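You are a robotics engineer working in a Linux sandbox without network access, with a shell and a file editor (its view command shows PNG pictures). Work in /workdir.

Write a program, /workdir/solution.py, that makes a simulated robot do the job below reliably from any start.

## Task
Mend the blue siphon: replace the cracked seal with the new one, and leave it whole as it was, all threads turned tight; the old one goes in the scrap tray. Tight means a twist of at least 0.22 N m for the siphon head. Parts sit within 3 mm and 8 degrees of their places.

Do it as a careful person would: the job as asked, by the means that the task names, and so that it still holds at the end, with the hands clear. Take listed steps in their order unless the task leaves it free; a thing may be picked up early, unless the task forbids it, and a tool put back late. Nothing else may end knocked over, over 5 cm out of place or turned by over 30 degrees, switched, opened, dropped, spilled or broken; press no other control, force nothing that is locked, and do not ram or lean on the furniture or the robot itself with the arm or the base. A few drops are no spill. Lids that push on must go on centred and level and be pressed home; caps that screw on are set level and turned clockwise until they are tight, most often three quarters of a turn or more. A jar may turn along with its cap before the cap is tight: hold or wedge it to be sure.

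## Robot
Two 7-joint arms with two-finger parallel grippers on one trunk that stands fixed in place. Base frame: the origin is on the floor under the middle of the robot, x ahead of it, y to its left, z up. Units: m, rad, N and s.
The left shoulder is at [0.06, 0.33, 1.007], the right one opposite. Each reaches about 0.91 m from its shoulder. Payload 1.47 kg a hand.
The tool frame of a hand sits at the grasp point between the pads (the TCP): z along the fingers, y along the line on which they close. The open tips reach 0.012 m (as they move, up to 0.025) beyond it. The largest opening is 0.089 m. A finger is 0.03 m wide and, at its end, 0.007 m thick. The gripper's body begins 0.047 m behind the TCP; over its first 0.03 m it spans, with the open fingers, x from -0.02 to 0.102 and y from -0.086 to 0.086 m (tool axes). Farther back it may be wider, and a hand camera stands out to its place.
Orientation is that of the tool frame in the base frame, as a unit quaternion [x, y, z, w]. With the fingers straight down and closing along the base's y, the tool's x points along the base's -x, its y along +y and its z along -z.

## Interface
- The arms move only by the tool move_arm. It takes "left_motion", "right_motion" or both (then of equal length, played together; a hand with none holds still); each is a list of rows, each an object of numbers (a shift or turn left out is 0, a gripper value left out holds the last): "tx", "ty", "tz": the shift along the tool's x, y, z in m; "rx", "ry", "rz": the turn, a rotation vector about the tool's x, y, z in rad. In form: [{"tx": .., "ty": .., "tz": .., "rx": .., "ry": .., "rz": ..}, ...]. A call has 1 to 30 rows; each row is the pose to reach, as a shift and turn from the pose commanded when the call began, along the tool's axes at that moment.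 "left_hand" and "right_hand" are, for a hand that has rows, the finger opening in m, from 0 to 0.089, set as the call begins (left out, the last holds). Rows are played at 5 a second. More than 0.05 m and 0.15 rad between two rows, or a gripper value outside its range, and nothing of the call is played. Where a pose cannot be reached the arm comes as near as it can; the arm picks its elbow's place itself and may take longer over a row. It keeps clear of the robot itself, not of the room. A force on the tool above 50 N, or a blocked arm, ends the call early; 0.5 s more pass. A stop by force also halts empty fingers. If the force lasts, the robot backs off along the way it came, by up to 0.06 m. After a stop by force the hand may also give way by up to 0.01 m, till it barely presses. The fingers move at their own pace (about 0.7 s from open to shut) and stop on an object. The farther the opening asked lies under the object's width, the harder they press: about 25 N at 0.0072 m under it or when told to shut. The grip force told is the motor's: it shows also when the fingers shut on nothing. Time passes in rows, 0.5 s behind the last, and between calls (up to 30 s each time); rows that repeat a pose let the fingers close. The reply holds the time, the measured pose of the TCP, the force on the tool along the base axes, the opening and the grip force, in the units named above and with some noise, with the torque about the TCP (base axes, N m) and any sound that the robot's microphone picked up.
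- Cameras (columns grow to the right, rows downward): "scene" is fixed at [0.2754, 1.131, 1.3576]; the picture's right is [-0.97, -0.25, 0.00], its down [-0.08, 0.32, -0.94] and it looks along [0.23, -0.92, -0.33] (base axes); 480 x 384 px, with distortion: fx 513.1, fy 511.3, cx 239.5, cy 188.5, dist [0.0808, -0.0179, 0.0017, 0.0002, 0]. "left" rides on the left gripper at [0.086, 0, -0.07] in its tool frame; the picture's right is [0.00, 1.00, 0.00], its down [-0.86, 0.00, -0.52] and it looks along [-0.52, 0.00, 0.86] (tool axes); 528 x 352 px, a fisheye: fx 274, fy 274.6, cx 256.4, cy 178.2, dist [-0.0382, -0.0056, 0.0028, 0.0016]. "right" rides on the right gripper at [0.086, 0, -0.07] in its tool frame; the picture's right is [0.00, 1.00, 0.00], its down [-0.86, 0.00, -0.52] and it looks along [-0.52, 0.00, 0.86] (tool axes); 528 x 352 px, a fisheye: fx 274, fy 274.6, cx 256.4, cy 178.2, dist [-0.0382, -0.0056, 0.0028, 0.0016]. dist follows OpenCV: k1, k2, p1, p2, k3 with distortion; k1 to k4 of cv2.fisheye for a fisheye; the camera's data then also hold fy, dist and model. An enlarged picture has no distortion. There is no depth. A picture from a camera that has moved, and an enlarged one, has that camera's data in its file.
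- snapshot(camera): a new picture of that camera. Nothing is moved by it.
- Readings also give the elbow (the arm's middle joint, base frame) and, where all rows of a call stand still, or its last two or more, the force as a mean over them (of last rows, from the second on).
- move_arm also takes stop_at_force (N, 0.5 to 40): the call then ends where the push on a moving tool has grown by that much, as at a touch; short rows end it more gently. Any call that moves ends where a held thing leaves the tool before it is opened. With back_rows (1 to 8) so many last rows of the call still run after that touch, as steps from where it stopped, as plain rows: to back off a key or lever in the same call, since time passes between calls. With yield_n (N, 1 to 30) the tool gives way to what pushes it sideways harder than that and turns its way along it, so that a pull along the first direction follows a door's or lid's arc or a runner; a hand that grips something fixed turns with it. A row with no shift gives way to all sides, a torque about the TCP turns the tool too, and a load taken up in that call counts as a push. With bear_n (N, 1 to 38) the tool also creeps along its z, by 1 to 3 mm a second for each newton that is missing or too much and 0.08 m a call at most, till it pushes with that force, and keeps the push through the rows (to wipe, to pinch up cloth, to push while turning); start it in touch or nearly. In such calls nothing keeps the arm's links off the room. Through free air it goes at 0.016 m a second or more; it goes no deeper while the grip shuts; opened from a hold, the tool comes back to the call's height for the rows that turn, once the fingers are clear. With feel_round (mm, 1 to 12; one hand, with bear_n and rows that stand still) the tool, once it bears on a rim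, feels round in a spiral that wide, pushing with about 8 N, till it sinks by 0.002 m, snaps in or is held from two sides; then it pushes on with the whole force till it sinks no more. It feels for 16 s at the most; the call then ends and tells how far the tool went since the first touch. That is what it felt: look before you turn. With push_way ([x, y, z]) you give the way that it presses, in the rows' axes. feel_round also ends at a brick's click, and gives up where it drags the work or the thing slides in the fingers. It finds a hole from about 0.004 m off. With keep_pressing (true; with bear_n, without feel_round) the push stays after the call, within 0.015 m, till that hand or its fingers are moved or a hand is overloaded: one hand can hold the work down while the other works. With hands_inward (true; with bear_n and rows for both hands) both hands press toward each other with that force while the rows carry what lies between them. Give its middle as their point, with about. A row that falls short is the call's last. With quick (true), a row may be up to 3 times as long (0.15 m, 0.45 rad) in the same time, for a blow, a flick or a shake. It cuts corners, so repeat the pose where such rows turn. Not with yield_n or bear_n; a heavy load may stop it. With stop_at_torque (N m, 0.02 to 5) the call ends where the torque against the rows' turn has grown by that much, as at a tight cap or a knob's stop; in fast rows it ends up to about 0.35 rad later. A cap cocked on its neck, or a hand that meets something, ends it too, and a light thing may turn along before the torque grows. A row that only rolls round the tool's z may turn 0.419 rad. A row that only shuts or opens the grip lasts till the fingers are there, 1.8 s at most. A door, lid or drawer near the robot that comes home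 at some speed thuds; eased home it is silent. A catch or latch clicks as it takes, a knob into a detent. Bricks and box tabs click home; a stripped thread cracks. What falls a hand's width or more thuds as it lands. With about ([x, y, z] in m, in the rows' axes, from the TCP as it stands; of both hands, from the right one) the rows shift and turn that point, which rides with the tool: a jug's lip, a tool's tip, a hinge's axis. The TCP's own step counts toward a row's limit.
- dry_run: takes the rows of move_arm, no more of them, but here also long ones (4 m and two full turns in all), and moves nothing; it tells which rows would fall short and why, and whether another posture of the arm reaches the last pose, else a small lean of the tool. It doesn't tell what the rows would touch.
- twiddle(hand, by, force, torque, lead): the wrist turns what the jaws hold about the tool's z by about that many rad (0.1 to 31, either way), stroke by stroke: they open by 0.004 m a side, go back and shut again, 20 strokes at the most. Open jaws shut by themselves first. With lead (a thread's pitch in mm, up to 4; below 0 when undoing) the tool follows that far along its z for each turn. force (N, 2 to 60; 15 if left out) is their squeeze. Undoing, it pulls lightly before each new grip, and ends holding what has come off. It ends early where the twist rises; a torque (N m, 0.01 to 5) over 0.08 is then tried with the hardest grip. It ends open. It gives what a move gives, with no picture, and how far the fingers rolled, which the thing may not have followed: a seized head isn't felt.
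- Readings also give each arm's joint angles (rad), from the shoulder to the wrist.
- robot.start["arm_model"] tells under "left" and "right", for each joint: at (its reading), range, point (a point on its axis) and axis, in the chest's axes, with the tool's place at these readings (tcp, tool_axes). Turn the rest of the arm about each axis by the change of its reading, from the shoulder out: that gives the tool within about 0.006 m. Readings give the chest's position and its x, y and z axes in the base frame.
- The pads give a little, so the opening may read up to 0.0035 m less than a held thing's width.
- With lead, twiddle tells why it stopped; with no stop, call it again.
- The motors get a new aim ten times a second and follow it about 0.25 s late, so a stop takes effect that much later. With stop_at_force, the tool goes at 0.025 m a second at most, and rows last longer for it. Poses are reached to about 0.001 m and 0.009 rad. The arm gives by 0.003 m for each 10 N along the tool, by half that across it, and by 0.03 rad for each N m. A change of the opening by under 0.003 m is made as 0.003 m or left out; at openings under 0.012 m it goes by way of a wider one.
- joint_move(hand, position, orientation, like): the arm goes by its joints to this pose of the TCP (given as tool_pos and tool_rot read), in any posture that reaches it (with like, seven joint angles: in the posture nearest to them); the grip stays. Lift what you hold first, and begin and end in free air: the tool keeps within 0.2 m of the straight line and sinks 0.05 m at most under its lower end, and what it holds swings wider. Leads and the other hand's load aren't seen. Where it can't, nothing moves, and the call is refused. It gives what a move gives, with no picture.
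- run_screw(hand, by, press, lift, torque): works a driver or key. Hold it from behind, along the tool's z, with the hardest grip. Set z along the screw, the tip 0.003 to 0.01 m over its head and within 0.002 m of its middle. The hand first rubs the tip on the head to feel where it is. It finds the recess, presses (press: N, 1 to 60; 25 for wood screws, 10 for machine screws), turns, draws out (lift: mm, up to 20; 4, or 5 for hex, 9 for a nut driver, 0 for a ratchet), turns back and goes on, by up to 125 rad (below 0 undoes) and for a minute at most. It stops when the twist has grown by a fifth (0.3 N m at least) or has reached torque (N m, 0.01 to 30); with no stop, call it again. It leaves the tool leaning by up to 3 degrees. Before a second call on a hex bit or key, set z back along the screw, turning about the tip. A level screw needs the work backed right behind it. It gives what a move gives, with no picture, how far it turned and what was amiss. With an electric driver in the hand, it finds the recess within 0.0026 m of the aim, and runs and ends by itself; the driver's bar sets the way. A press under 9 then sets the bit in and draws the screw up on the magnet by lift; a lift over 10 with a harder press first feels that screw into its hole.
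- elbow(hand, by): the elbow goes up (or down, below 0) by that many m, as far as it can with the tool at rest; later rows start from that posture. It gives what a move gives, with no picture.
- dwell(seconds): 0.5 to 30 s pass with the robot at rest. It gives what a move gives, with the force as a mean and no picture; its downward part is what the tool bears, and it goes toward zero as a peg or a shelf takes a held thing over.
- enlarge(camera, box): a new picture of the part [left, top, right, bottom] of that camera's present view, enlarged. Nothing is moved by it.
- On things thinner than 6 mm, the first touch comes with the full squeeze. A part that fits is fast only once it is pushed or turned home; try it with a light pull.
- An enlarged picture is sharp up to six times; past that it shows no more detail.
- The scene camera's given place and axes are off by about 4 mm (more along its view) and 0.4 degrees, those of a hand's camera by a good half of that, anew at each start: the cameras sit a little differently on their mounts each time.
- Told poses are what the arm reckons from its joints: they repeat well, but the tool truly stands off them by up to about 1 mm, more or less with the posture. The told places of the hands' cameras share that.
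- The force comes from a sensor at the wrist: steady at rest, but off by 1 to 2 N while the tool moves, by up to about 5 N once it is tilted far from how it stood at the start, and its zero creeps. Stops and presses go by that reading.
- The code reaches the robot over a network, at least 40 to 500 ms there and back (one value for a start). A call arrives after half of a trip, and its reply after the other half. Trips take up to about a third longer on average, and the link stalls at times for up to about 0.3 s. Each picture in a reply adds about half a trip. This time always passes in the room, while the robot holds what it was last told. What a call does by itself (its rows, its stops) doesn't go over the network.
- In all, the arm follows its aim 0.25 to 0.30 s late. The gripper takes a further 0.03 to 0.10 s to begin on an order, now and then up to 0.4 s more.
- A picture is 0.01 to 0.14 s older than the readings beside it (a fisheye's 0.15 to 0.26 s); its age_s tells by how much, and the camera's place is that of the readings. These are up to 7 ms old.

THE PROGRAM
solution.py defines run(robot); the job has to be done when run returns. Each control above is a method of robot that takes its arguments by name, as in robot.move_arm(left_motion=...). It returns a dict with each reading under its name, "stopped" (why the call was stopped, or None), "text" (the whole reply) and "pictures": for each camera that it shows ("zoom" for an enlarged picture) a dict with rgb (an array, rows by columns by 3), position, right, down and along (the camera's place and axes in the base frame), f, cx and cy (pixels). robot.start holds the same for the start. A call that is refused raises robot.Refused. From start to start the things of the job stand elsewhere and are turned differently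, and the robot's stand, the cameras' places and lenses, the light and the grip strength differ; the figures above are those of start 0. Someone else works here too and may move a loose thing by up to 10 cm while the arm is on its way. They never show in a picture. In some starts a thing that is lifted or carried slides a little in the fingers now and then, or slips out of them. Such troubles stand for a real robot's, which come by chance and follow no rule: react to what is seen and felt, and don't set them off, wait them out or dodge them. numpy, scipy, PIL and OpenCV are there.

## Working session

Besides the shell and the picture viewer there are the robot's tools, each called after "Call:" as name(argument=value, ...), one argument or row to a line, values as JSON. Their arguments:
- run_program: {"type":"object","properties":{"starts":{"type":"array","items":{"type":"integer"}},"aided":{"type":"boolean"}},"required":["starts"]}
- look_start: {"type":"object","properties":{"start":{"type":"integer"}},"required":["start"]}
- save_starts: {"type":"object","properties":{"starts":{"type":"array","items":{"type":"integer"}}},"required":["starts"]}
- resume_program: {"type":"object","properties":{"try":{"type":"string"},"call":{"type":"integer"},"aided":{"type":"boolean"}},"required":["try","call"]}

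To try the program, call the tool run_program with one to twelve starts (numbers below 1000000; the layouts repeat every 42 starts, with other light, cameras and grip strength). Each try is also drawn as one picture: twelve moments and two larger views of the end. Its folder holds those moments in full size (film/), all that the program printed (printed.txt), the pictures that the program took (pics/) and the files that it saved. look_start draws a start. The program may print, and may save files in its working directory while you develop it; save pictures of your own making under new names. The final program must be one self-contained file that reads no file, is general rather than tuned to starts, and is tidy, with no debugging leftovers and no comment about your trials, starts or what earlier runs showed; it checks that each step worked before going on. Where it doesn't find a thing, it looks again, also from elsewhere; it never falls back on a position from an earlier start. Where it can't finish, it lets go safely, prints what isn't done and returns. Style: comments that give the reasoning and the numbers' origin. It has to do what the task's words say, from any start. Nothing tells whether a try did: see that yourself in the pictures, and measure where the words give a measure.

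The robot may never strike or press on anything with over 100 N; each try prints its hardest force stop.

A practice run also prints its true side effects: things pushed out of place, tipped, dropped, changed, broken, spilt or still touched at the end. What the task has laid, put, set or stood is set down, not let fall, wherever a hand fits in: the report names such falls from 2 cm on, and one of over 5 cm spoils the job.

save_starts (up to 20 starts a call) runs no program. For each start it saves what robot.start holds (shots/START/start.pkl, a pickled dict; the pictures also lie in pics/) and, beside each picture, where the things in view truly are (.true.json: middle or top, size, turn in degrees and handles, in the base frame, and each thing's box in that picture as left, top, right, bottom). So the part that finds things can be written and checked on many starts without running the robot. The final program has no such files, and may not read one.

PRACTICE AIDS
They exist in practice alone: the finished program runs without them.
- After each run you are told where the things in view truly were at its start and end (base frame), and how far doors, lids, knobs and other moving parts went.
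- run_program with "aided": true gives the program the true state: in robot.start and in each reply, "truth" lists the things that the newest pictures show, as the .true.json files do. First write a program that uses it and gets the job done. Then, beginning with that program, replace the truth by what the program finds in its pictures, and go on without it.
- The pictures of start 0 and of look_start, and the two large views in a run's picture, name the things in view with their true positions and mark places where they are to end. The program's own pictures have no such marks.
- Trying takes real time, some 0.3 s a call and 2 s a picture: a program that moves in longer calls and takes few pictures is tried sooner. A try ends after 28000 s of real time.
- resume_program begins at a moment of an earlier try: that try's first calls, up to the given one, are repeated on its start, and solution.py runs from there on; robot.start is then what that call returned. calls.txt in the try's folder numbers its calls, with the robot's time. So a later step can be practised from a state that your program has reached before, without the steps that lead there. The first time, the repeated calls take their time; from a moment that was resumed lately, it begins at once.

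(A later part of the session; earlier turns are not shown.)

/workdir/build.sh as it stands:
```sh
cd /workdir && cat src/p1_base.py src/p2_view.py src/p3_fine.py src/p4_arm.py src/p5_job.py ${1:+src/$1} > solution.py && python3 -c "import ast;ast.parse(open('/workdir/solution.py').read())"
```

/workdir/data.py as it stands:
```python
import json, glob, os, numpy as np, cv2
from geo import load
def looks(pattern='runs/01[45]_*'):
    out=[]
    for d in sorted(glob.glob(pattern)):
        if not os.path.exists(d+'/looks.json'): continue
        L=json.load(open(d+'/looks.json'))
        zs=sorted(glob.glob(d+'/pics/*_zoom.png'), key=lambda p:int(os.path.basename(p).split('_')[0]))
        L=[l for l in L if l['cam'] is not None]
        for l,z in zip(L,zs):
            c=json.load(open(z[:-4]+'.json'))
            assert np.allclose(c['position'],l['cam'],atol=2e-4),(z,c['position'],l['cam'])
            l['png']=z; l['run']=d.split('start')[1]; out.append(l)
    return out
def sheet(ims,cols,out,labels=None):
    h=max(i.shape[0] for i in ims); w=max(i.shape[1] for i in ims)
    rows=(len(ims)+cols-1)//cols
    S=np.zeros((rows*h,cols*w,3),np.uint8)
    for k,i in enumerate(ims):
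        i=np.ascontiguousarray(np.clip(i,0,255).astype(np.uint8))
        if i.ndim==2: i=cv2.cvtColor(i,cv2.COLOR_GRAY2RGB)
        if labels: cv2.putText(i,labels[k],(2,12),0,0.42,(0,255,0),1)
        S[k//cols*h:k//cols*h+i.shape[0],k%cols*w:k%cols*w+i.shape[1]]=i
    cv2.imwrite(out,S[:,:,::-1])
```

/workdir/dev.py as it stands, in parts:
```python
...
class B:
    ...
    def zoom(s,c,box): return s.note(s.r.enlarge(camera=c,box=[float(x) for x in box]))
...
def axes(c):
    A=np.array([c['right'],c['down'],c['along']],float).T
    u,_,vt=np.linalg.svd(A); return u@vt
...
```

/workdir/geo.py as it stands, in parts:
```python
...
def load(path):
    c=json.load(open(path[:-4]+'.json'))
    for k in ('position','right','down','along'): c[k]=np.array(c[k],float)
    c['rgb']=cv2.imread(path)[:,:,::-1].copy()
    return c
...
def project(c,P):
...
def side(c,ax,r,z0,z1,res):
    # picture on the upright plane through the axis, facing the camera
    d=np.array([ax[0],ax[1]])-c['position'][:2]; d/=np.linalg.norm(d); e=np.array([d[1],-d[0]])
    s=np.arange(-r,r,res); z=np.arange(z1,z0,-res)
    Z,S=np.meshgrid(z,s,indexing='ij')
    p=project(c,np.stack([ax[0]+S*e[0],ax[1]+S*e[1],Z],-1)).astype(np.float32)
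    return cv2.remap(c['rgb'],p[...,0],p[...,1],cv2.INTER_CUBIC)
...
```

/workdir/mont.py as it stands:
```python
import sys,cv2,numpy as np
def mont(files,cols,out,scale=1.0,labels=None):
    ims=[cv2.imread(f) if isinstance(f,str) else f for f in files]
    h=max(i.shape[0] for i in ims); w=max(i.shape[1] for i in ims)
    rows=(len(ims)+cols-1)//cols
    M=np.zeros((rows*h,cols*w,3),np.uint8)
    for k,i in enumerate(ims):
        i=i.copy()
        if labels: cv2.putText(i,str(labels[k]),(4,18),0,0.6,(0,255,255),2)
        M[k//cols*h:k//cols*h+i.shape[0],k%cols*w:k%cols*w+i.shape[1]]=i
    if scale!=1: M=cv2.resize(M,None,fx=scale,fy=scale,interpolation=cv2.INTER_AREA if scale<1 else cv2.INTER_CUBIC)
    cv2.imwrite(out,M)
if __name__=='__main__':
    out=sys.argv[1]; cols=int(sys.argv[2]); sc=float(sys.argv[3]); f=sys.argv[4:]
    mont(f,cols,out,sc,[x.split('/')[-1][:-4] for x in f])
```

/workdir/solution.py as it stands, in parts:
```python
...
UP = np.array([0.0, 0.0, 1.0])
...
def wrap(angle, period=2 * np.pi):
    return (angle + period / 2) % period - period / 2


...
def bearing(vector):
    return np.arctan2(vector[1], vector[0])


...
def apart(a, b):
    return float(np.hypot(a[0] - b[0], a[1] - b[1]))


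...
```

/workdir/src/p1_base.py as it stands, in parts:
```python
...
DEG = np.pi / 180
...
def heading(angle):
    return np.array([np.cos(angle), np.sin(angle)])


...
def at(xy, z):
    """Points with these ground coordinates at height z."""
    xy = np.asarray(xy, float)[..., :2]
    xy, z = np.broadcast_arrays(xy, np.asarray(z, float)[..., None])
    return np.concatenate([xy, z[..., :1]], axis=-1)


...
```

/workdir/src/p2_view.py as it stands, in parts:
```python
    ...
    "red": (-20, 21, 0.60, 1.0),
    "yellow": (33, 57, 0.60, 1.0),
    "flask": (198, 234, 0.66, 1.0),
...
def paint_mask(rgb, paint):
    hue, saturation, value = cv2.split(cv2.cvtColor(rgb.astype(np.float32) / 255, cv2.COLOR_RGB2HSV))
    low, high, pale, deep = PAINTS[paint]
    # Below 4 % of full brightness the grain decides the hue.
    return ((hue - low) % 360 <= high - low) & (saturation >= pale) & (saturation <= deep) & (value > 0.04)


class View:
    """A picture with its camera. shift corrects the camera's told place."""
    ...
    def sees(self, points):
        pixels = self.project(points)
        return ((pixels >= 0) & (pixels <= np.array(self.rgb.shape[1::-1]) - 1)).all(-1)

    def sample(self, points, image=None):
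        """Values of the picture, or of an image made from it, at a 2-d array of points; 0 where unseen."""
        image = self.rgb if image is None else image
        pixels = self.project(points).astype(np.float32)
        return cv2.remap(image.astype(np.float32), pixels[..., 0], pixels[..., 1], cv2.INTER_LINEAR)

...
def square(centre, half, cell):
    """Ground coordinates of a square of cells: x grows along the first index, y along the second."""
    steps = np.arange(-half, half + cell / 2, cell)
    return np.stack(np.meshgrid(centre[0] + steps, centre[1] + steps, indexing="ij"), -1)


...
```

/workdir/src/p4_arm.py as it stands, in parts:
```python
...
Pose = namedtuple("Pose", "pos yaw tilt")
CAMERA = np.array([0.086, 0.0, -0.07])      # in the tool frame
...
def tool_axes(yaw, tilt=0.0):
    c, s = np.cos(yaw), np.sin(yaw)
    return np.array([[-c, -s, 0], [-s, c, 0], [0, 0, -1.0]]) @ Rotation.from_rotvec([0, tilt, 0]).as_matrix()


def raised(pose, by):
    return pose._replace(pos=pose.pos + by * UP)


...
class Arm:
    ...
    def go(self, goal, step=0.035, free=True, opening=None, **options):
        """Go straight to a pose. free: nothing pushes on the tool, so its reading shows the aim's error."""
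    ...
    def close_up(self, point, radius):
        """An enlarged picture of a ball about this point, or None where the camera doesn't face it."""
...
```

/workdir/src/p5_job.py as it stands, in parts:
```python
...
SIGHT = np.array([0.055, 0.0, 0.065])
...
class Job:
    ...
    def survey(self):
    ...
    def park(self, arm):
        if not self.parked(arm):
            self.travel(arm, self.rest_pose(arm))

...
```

View /workdir/my/f_hand.png

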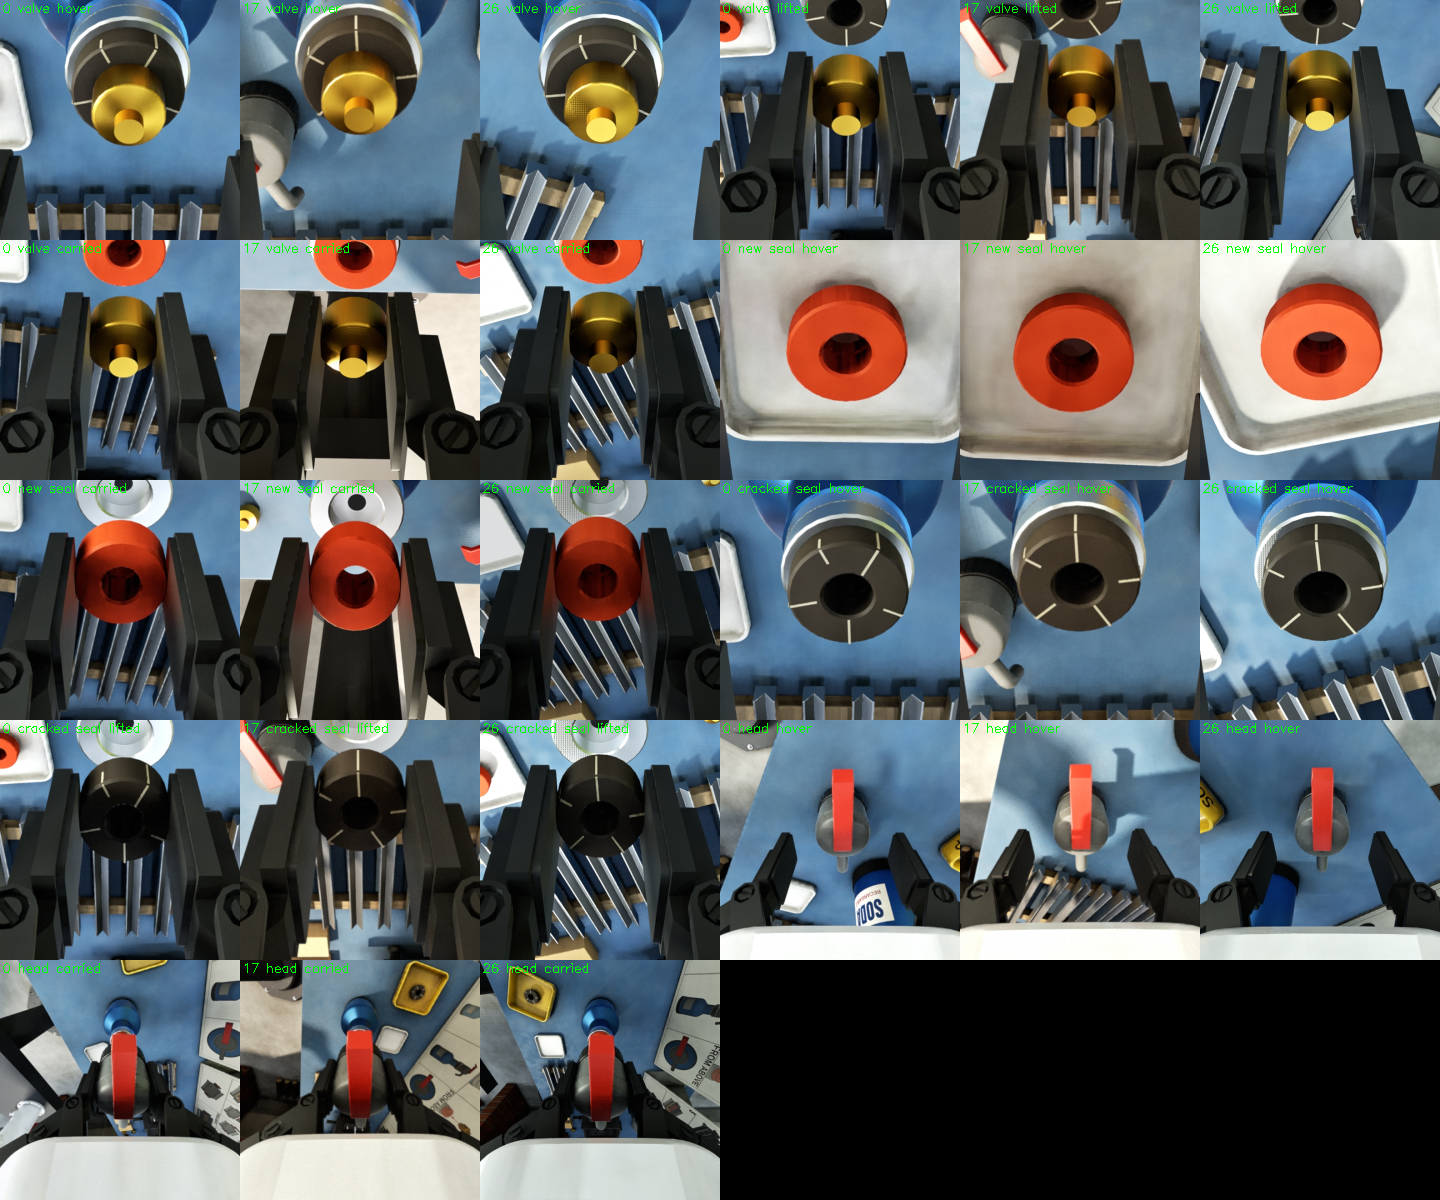

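```bash
cd /workdir && ls my | tr '\n' ' '; cat src/x_tol.py; grep -h -B3 -A3 DROPPED runs/01[45]*/printed.txt | cut -c1-220; python3 - <<'EOF'
import glob,json,numpy as np
for z in sorted(glob.glob('runs/00*/pics/*_zoom.json')+glob.glob('runs/01[0-3]*/pics/*_zoom.json')):
    c=json.load(open(z))
    if abs(c['along'][2])<0.45: print(z,np.round(c['position'],2),np.round(c['along'],2),c['f'])
EOF
```

```text
a.png b.png f_hand.png f_head.png f_parts.png m.png m_left.png m_scene.png 
np.set_printoptions(precision=2, suppress=True, linewidth=220)
def run(robot):
    arm=Arm(robot,'left'); p0=arm.pose
    KIND='KINDX'
    seat={'head':0.954,'valve':0.9565,'seal':0.9445}[KIND]
    base=p0._replace(pos=at(p0.pos,seat))
    arm.go(raised(base,0.012),step=0.005)
    out=[]
    for ax in (0,1):
        for d in (0,0.5,-0.5,1,-1,1.5,-1.5,2,-2,2.5,-2.5):
            p=base._replace(pos=base.pos+np.eye(3)[ax]*d/1000)
            arm.go(raised(p,0.013)); arm.go(raised(p,0.0095),step=0.002)
            a=arm.pos.copy()
            st=arm.go(raised(p,-0.003),step=0.0007,free=False,stop_at_force=2)
            out.append((ax,d,*((a-base.pos)[:2]*1000),*((arm.pos-base.pos)*1000)))
            arm.go(raised(p,0.013),step=0.003,free=False)
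    with open('tol.txt','w') as f:
        for o in sorted(out): f.write(str(np.array(o))+'\n')
    t={t['name']:t for t in robot.snapshot(camera='scene')['truth']}; print(t['siphon flask']['centre'],arm.width)
170 l valve hover yaw 167 tilt 0 [0.592, 0.103, 0.752] y -179.0 t 0 off [0. 0.]  fl -54.0
174 l valve gripped yaw 167 tilt 0 [0.592, 0.103, 0.753] y -179.0 t 0 off [0. 0.]  intool [ 0.  -0.  20.3] w 0.0208 fl -54.0
  ! 175 left stopped in row 5 (left hand): the held thing left the tool; the commanded pose is now the measured one []
DROPPED valve call 175 at [0.5915 0.103  0.7856] w 0.0115
  lies {'name': 'brass valve', 'centre': [0.592, 0.103, 0.752], 'size': [0.021, 0.021, 0.025], 'yaw': 178.0, 'tilt': 0, 'foot_top_z': [0.74, 0.765]}
185 l valve top yaw 305 tilt 0 [0.592, 0.103, 0.752] y 178.0 t 0 off [0. 0.]  fl -54.0
--
178 r valve hover yaw -299 tilt 0 [0.524, -0.152, 0.752] y -124.0 t 0 off [0. 0.]  fl -121.0
182 r valve gripped yaw -299 tilt 0 [0.524, -0.152, 0.753] y -124.0 t 1 off [0. 0.]  intool [ 0.2  0.3 21.1] w 0.0208 fl -121.0
  ! 184 right stopped in row 3 (right hand): the held thing left the tool; the commanded pose is now the measured one []
DROPPED valve call 184 at [ 0.5241 -0.152   0.814 ] w 0.0125
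  lies {'name': 'brass valve', 'centre': [0.524, -0.152, 0.752], 'size': [0.021, 0.021, 0.025], 'yaw': -126.0, 'tilt': 0, 'foot_top_z': [0.74, 0.765]}
193 r valve top yaw -301 tilt 0 [0.524, -0.152, 0.752] y -126.0 t 0 off [0. 0.]  fl -121.0
--
18 l head top yaw -1 tilt 0 [0.401, 0.139, 0.938] y -56.0 t 0 off [0. 0.]  fl -56.0
81 l head gripped yaw 319 tilt 0 [0.402, 0.139, 0.951] y -41.0 t 0 off [1. 0.]  intool [-1.2  0.3  7.9] w 0.0488 fl -55.0
  ! 82 left stopped in row 10 (left hand): the held thing left the tool; the commanded pose is now the measured one []
DROPPED head call 82 at [0.401  0.1393 1.0046] w 0.0356
  lies {'name': 'siphon head', 'centre': [0.401, 0.139, 0.947], 'size': [0.117, 0.052, 0.07], 'yaw': -39.0, 'tilt': 0, 'foot_top_z': [0.912, 0.982]}
90 l head top yaw 299 tilt 0 [0.401, 0.139, 0.947] y -39.0 t 0 off [0. 0.]  fl -55.0
runs/004_start2/pics/001_zoom.json [-0.02  0.71  1.18] [ 0.65 -0.72 -0.23] 1038.7
runs/004_start2/pics/002_zoom.json [-0.02  0.71  1.18] [ 0.65 -0.72 -0.23] 1965.0
runs/004_start2/pics/003_zoom.json [-0.02  0.71  1.18] [ 0.65 -0.72 -0.23] 1973.0
runs/004_start2/pics/004_zoom.json [-0.02  0.71  1.18] [ 0.65 -0.72 -0.23] 1979.4
runs/004_start2/pics/005_zoom.json [-0.02  0.71  1.18] [ 0.65 -0.72 -0.23] 1905.7
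runs/004_start2/pics/006_zoom.json [-0.02  0.71  1.18] [ 0.65 -0.72 -0.23] 2461.8
runs/004_start2/pics/007_zoom.json [-0.02  0.71  1.18] [ 0.65 -0.72 -0.23] 1105.2
runs/004_start2/pics/008_zoom.json [-0.02  0.71  1.18] [ 0.65 -0.72 -0.23] 3965.3
runs/005_start5/pics/025_zoom.json [ 0.42 -0.79  1.32] [ 0.19  0.91 -0.38] 1515.6
runs/006_start5/pics/042_zoom.json [ 0.42 -0.79  1.32] [ 0.19  0.91 -0.38] 2274.2
runs/007_start5/pics/111_zoom.json [ 0.42 -0.79  1.32] [ 0.19  0.91 -0.38] 2274.2
runs/008_start5/pics/127_zoom.json [ 0.42 -0.79  1.32] [ 0.19  0.91 -0.38] 2274.2
runs/009_start5/pics/129_zoom.json [ 0.42 -0.79  1.32] [ 0.19  0.91 -0.38] 2868.0
runs/009_start5/pics/139_zoom.json [ 0.42 -0.79  1.32] [ 0.19  0.91 -0.38] 2124.6
runs/009_start5/pics/141_zoom.json [ 0.42 -0.79  1.32] [ 0.19  0.91 -0.38] 2868.0
runs/010_start5/pics/156_zoom.json [ 0.42 -0.79  1.32] [ 0.19  0.91 -0.38] 2864.1
runs/010_start5/pics/170_zoom.json [ 0.42 -0.79  1.32] [ 0.19  0.91 -0.38] 2864.1
runs/010_start5/pics/180_zoom.json [ 0.42 -0.79  1.32] [ 0.19  0.91 -0.38] 2923.0
runs/010_start5/pics/190_zoom.json [ 0.42 -0.79  1.32] [ 0.19  0.91 -0.38] 2864.1
runs/010_start5/pics/208_zoom.json [ 0.42 -0.79  1.32] [ 0.19  0.91 -0.38] 2864.1
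```

```bash
cd /workdir && cat > src/x.py <<'EOF'

def run(robot):
    job=Job(robot); job.survey()
    left,arm=job.arms
    job.park(left)
    c=np.array([0.5618,0.0437,0.955]); yaw=-9*DEG
    R=tool_axes(yaw,-59*DEG)
    cam=c-at(0.19*heading(yaw),0)
    p=Pose(cam-R@CAMERA,yaw,-59*DEG)
    print(arm.go(raised(p,0.1))); print(arm.go(p))
    arm.close_up(c,0.075); arm.close_up(c+[0,0.035,0],0.035); arm.close_up(c+[0,-0.03,-0.02],0.04)
    print(arm.go(raised(p,0.15)._replace(tilt=0.0)))
    for yaw in np.arange(0,-300,-40)*DEG:
        p=Pose(c-tool_axes(yaw)@SIGHT,yaw,0.0)
        st=arm.go(p); arm.go(p); arm.close_up(c,0.075)
        print(st,(arm.pos-p.pos).round(4))
EOF
sh build.sh x.py
```

```text
(no output)
```

Call:
run_program(
  starts=[8],
  aided=true,
)

```text
start 8: the program ran to its end; ended at 39 s after 32 calls; force stops 0; side effects: none; picture: runs/018_start8/film.png
truly, at the start (base frame, m): siphon flask middle [0.562, 0.044, 0.829], turned -99.0 degrees; new seal middle [0.625, -0.095, 0.753], turned -107.0 degrees; siphon head middle [0.562, 0.043, 0.938], turned -99.0 degrees; scrap top [0.716, 0.032, 0.744], turned -80.0 degrees
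truly, at the end (base frame, m): siphon flask middle [0.562, 0.044, 0.829], turned -99.0 degrees; new seal middle [0.625, -0.095, 0.753], turned -107.0 degrees; siphon head middle [0.562, 0.043, 0.938], turned -99.0 degrees; scrap top [0.716, 0.032, 0.744], turned -80.0 degrees; scrap tray middle [0.716, 0.032, 0.754], turned -80.0 degrees; spares dish middle [0.625, -0.095, 0.746], turned -107.0 degrees
None
None
None
None [-0.0001 -0.0006 -0.0016]
None [ 0.0008 -0.0005 -0.0005]
None [-0.0005  0.0006  0.0004]
None [ 0.0001 -0.0002 -0.0002]
None [ 0.0002 -0.0001  0.    ]
None [-0.0003 -0.0002  0.    ]
None [0.0002 0.0008 0.0006]
None [-0.0004  0.0003  0.0004]
```

```bash
cd /workdir && ls runs/018_start8/pics | grep png | tr '\n' ' ' && python3 -c "
from data import *
import geo,glob
z=sorted(glob.glob('runs/018_start8/pics/*zoom.png'))
c=load(z[0])
ax=np.array([0.5618,0.0437]); e=np.array([np.cos(np.radians(-99)),np.sin(np.radians(-99))])
res=0.00012
s=np.arange(-.07,.07,res); zz=np.arange(.98,.895,-res)
Z,S=np.meshgrid(zz,s,indexing='ij')
p=geo.project(c,np.stack([ax[0]+S*e[0],ax[1]+S*e[1],Z],-1)).astype(np.float32)
im=cv2.remap(c['rgb'],p[...,0],p[...,1],cv2.INTER_CUBIC).copy()
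for u in np.arange(-.07,.07,.01):
    x=int((u+.07)/res); cv2.line(im,(x,0),(x,15),(0,255,0),1); cv2.putText(im,'%d'%round(u*1000),(x+2,26),0,.45,(0,255,0))
for h in np.arange(.903,.98,.01):
    y=int((.98-h)/res); cv2.line(im,(0,y),(im.shape[1],y),(0,255,0),1); cv2.putText(im,'%d'%round((h-.903)*1000),(2,y-2),0,.45,(0,255,0))
cv2.imwrite('my/side.png',im[:,:,::-1])
"
```

```text
000_left.png 000_right.png 000_scene.png 007_zoom.png 008_zoom.png 009_zoom.png 014_zoom.png 017_zoom.png 021_zoom.png 024_zoom.png 028_zoom.png 031_zoom.png 035_zoom.png 038_zoom.png 
```

View /workdir/my/side.png

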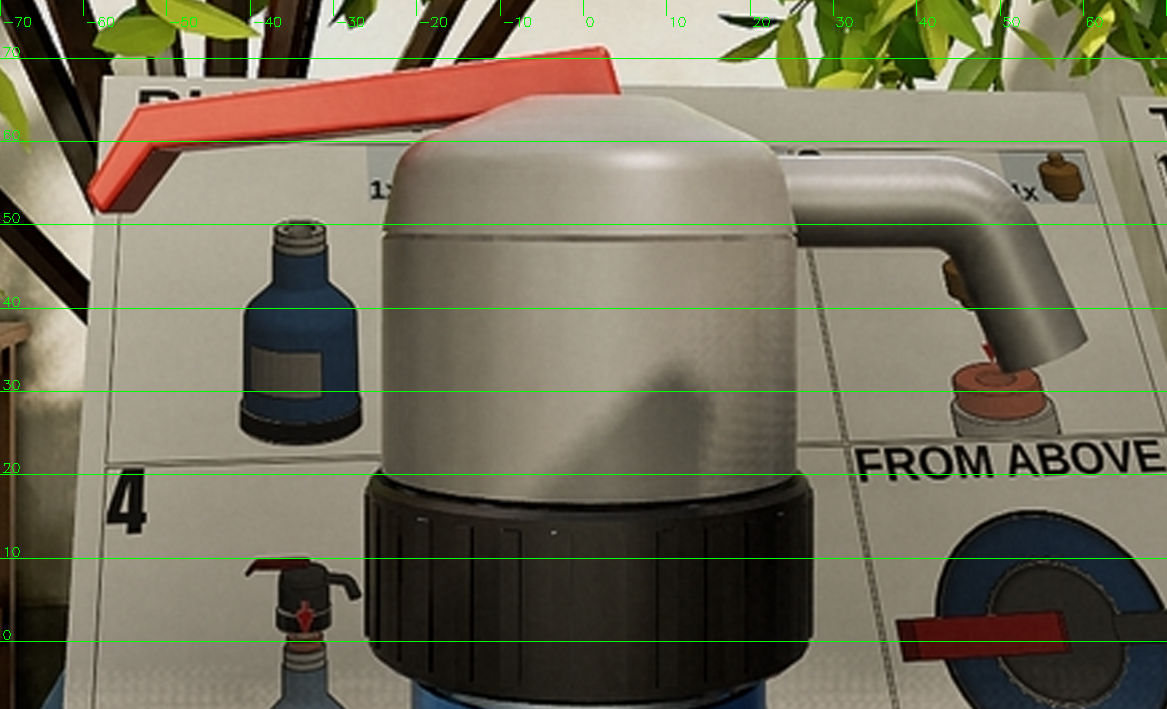

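```bash
cd /workdir && cat > src/p3_fine.py <<'EOF'
# ---------------------------------------------------------------------------------------------------------
# Measuring things from close by: a model's outline is laid onto the edges in the picture.
# ---------------------------------------------------------------------------------------------------------
def turned(*profile):
    """The corners of a round piece, from pairs of radius and height in mm."""
    circle = heading(np.arange(0, 360, 7.5) * DEG).T
    return np.concatenate([at(radius * circle, height) for radius, height in profile]) / 1000


def bar(width, *profile):
    """The corners of a flat piece, from its side view in mm."""
    return np.array([(x, side * width / 2, z) for x, z in profile for side in (-1, 1)]) / 1000


# A shape is made of convex pieces, in a frame at the part's foot with x toward the spout; its colour sets it
# off from what lies behind it.
Shape = namedtuple("Shape", "colour pieces")
LEVER = Shape("red", [bar(13, (1.6, 70.3), (-52.4, 63.4), (-51, 59), (3.2, 65.2)),
                      bar(13, (-52.4, 63.4), (-58.3, 53.6), (-56.5, 51.6), (-51, 59))])
SEAL_PIECES = [turned((10.5, 0), (10.5, 7)), turned((17, 7), (17, 18))]
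SHAPES = {
    "head": Shape("warm", LEVER.pieces + [turned((24.5, 20), (24.5, 52), (23, 57), (20, 60.5), (10, 65)),
                                          bar(10, (20, 47), (20, 58), (48, 57), (59, 36), (49, 32))]),
    "valve": Shape("brass", [turned((6, 0), (6, 6)), turned((10.5, 6), (10.5, 18)), turned((4, 18), (4, 25))]),
    "new seal": Shape("red", SEAL_PIECES),
    "cracked seal": Shape("dark", SEAL_PIECES),
    "neck": Shape("bright", [turned((20, 0), (20, 15))]),
}
# Colours without a hue of their own are told by the logarithms of red, green and blue, weighted so that the
# step from the blue table or flask to the thing comes to 1 or more.
TONES = {"warm": (3, 0, -3), "dark": (0, 0, -2), "bright": (2, 0, 0)}

Lie = namedtuple("Lie", "foot axes")        # how a part lies: the place of its foot and its axes


def standing(xy, z, yaw=0.0):
    return Lie(at(xy, z), Rotation.from_rotvec(yaw * UP).as_matrix())


def placed(points, lie):
    return lie.foot + points @ lie.axes.T


class Patch:
    """What a view shows of a colour around a point, on the plane through that point that faces the camera."""

    def __init__(self, view, colour, centre, half, cell):
        self.eye, self.cell = view.position, cell
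        self.depth = np.linalg.norm(centre - self.eye)
        along = (centre - self.eye) / self.depth
        right = np.cross(view.axes[:, 1], along)
        right /= np.linalg.norm(right)
        self.axes = np.stack([right, np.cross(along, right), along], axis=1)
        grid = square((0, 0), half, cell)[..., ::-1]
        self.corner = grid[0, 0]
        points = centre + grid @ self.axes[:, :2].T
        if colour in TONES:
            image = np.log(view.rgb.astype(np.float32) / 255 + 0.04) @ np.float32(TONES[colour])
        else:
            image = paint_mask(view.rgb, colour).astype(np.float32)
        blur = max(0.5 * cell * view.picture["f"] / self.depth, 0.8)
        self.image = np.where(view.sees(points), view.sample(points, cv2.GaussianBlur(image, (0, 0), blur)), np.nan)

    def flat(self, points):
        local = (points - self.eye) @ self.axes
        return (local[..., :2] / local[..., 2:] * self.depth - self.corner) / self.cell

    def ray(self, pixel):
        return self.axes @ np.r_[pixel * self.cell + self.corner, self.depth]

    def outline(self, shape, lie, spacing):
        """Points on the shape's outline, in its own frame, and the outward direction of each in the patch."""
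        flats = [self.flat(placed(piece, lie)).astype(np.float32) for piece in shape.pieces]
        hulls = [cv2.convexHull(flat, returnPoints=False)[:, 0] for flat in flats]
        points, normals = [], []
        for piece, flat, hull in zip(shape.pieces, flats, hulls):
            ring = np.r_[hull, hull[0]]
            sides = np.diff(flat[ring], axis=0)
            marks = np.r_[0, np.cumsum(np.linalg.norm(sides, axis=1))]
            along = np.arange(spacing / 2 / self.cell, marks[-1], spacing / self.cell)
            side = sides[np.searchsorted(marks, along) - 1]
            normal = side[:, ::-1] * [1, -1] / np.linalg.norm(side, axis=1, keepdims=True)
            point = np.stack([np.interp(along, marks, values) for values in piece[ring].T], axis=1)
            beyond = self.flat(placed(point, lie)) + normal * 0.0005 / self.cell
            free = [all(cv2.pointPolygonTest(f[h], tuple(pixel), False) < 0 for f, h in zip(flats, hulls))
                    for pixel in beyond]
            points.append(point[free])
            normals.append(normal[free])
        return np.concatenate(points), np.concatenate(normals)


def extent(shape, lie):
    """The middle of a shape as it lies, and its radius about that."""
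    corners = placed(np.concatenate(shape.pieces), lie)
    middle = (corners.min(axis=0) + corners.max(axis=0)) / 2
    return middle, np.linalg.norm(corners - middle, axis=1).max()


def match(view, shape, lies, reach):
    """Which of the lies, shifted over level ground by up to reach, has most of its outline on edges."""
    cell, band = 0.001, 2           # the colour is compared 2 mm inside and outside the outline
    middle, size = extent(shape, lies[0])
    patch = Patch(view, shape.colour, middle, reach + 2 * size + 0.01, cell)
    count = int(reach / cell)
    beyond = np.linalg.norm(square((0, 0), count, 1), axis=-1) > count
    best = (0.0, lies[0])
    for lie in lies:
        points, normals = patch.outline(shape, lie, 0.002)
        pixels = patch.flat(placed(points, lie))
        score = np.zeros(beyond.shape, np.float32)
        for pair in np.rint(np.stack([pixels - band * normals, pixels + band * normals], axis=1)).astype(int):
            inner, outer = (patch.image[v - count:v + count + 1, u - count:u + count + 1] for u, v in pair)
            score += np.fmin(np.fmax(inner - outer, 0), 1)
        score = cv2.GaussianBlur(score / len(points), (0, 0), 1.0)
        score[beyond] = 0
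        if score.max() > best[0]:
            shift = np.array(np.unravel_index(score.argmax(), score.shape))[::-1] - count
            middle = extent(shape, lie)[0]
            ray = patch.ray(patch.flat(middle) + shift)
            moved = patch.eye + ray * (middle[2] - patch.eye[2]) / ray[2] - middle
            best = (float(score.max()), Lie(lie.foot + moved, lie.axes))
    return best


def moved(lie, step, pivot):
    """The lie after a shift (step[:3]) and a turn about the pivot (step[3:])."""
    turn = Rotation.from_rotvec(step[3:]).as_matrix()
    return Lie(pivot + turn @ (lie.foot - pivot) + step[:3], turn @ lie.axes)


def settle(views, shape, lie, freedoms, reaches=(0.003, 0.002, 0.001, 0.001)):
    """Draw the outline onto the nearest edges, by the steps that are the rows of freedoms.

    Returns the lie and the share of the outline that ends within 0.4 mm of an edge.
    """
    cell = 0.0002
    middle, size = extent(shape, lie)
    patches = [Patch(view, shape.colour, middle, size + 0.012, cell) for view in views]
    for reach in reaches:
        pivot = extent(shape, lie)[0]
        offsets = np.arange(-round(reach / cell) - 1, round(reach / cell) + 2)
        slopes, misses, strengths = [], [], []
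        for patch in patches:
            points, normals = patch.outline(shape, lie, 0.0006)
            pixels = patch.flat(placed(points, lie))
            probes = (pixels[:, None] + offsets[:, None] * normals[:, None]).astype(np.float32)
            profile = cv2.remap(patch.image, probes[..., 0], probes[..., 1], cv2.INTER_LINEAR, borderValue=np.nan)
            fall = np.fmax(profile[:, :-2] - profile[:, 2:], 0)
            steepest = fall * (np.abs(np.arange(fall.shape[1]) - fall.argmax(axis=1)[:, None]) <= 2)
            misses.append(cell * (steepest @ offsets[1:-1]) / (steepest.sum(axis=1) + 1e-9))
            strengths.append(np.minimum(steepest.sum(axis=1), 1))
            slopes.append(np.stack([((patch.flat(placed(points, moved(lie, 1e-5 * step, pivot))) - pixels)
                                     * normals).sum(axis=1) * cell / 1e-5 for step in freedoms], axis=1))
        slopes, misses, strengths = map(np.concatenate, (slopes, misses, strengths))
        amounts = np.zeros(len(freedoms))
        for spread in np.geomspace(reach, 0.0002, 8):        # edges of other things count less and less
            weights = np.sqrt(strengths / (1 + ((misses - slopes @ amounts) / spread)**2))
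            amounts = np.linalg.lstsq(slopes * weights[:, None], misses * weights, rcond=1e-4)[0]
        lie = moved(lie, amounts @ freedoms, pivot)
    return lie, float(np.mean((np.abs(misses - slopes @ amounts) < 0.0004) & (strengths > 0.4)))


SLIDE, RISE, SPIN = np.eye(6)[:2], np.eye(6)[2:3], np.eye(6)[5:]


EOF
sed -i 's/    "yellow": (33, 57, 0.60, 1.0),/    "yellow": (33, 57, 0.60, 1.0),\n    "brass": (29, 65, 0.45, 1.0),/' src/p2_view.py
sh build.sh && cat > t3.py <<'EOF'
from data import *
from solution import *
import sys,time
np.set_printoptions(precision=2,suppress=True,linewidth=200)
L=looks()
H={'valve':0.0125,'new seal':0.009,'cracked seal':0.009,'head':0.035,'neck':-0.074}
def draw(view,shape,lie,half,size=180):
    mid,_=extent(shape,lie); cell=2*half/size
    p=Patch(view,shape.colour,mid,half,cell)
    g=square((0,0),half,cell)[...,::-1]
    im=view.sample(mid+g@p.axes[:,:2].T).astype(np.uint8).copy()
    pts,n=p.outline(shape,lie,cell*5)
    for u,v in p.flat(placed(pts,lie)): cv2.circle(im,(int(round(u*16)),int(round(v*16))),8,(0,255,0),-1,cv2.LINE_8,4)
    return im
if __name__=='__main__':
  rng=np.random.default_rng(0)
  for kind in sys.argv[1].split(','):
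   for tag in sys.argv[2].split(','):
    res=[];ims=[];lab=[];t0=time.time()
    for l in L:
        if l['kind']!=kind or l['tag']!=tag or l['truth'].get('tilt',0)>3: continue
        t=np.array(l['truth']['centre']); view=View(load(l['png'])); foot=t[2]-H[kind]
        if apart(t,l['guess'])>0.026: continue
        sh=SHAPES[kind]
        g=np.array(l['guess'])+rng.uniform(-.008,.008,2)
        lies=[standing(g,foot,y) for y in (np.arange(0,360,10)*DEG if kind=='head' else [0])]
        s,lie=match(view,sh,lies,0.035 if kind=='head' else 0.025)
        c0=lie.foot[:2]-t[:2]
        if kind=='head': sh=LEVER; fr=np.r_[SLIDE,SPIN]
        else: fr=SLIDE
        lie,q=settle([view],sh,lie,fr)
        lie3,q3=settle([view],sh,lie,np.r_[fr,RISE])
        e=lie.foot[:2]-t[:2]; dy=wrap(bearing(lie.axes[:,0])-l['truth']['yaw']*DEG)/DEG if kind=='head' else 0
        res.append([s,np.hypot(*c0)*1000,q,np.hypot(*e)*1000,dy,q3,(lie3.foot[2]-foot)*1000])
        ims.append(draw(view,sh,lie,0.045 if kind=='head' else 0.026)); lab.append(f"{l['run']}/{l['call']} {s:.2f} {q:.2f}")
    res=np.array(res); print(kind,tag,len(res),'%.2fs'%((time.time()-t0)/len(res)),'[score coarse_err q err dyaw q3 dz]'); print(' min',res.min(0),'\n med',np.median(res,0),'\n max',res.max(0))
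    o=np.argsort(res[:,2])[:16]
    sheet([ims[i] for i in o],8,f'my/t3_{kind[:4]}_{tag}.png',[lab[i] for i in o])
EOF
python3 t3.py "valve,new seal,cracked seal,neck,head" top
```

```text
valve top 39 0.12s [score coarse_err q err dyaw q3 dz]
 min [  0.52   1.05   0.4    0.52   0.     0.42 -16.42] 
 med [ 0.81  2.52  0.58  2.11  0.    0.77 -9.07] 
 max [ 0.9   5.57  1.    6.03  0.    1.   13.2 ]
new seal top 25 0.13s [score coarse_err q err dyaw q3 dz]
 min [ 0.27  1.08  0.34  0.79  0.    0.7  -8.97] 
 med [ 0.88  1.95  0.64  2.06  0.    1.   -2.76] 
 max [0.92 4.11 1.   3.66 0.   1.   0.48]
cracked seal top 14 0.12s [score coarse_err q err dyaw q3 dz]
 min [ 0.66  0.39  0.37  0.59  0.    0.86 -7.99] 
 med [ 0.86  2.16  0.9   1.98  0.    0.96 -1.56] 
 max [ 0.94  4.54  0.98  4.32  0.    0.98 -0.25]
neck top 13 0.11s [score coarse_err q err dyaw q3 dz]
 min [ 0.73  0.56  0.39  0.77  0.    0.66 -6.04] 
 med [ 0.93  2.38  0.62  2.13  0.    0.77 -0.88] 
 max [0.97 3.45 0.84 3.31 0.   0.93 1.99]
head top 101 0.40s [score coarse_err q err dyaw q3 dz]
 min [   0.43    0.36    0.04    0.41 -178.82    0.07  -19.98] 
 med [ 0.69  1.93  0.57  2.14  0.29  0.78 -2.86] 
 max [  0.94   8.09   0.99   9.37 179.88   0.99   8.32]
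```

```bash
cd /workdir && python3 mont.py my/m.png 1 1 my/t3_valv_top.png "my/t3_new _top.png" my/t3_head_top.png
```

```text
(no output)
```

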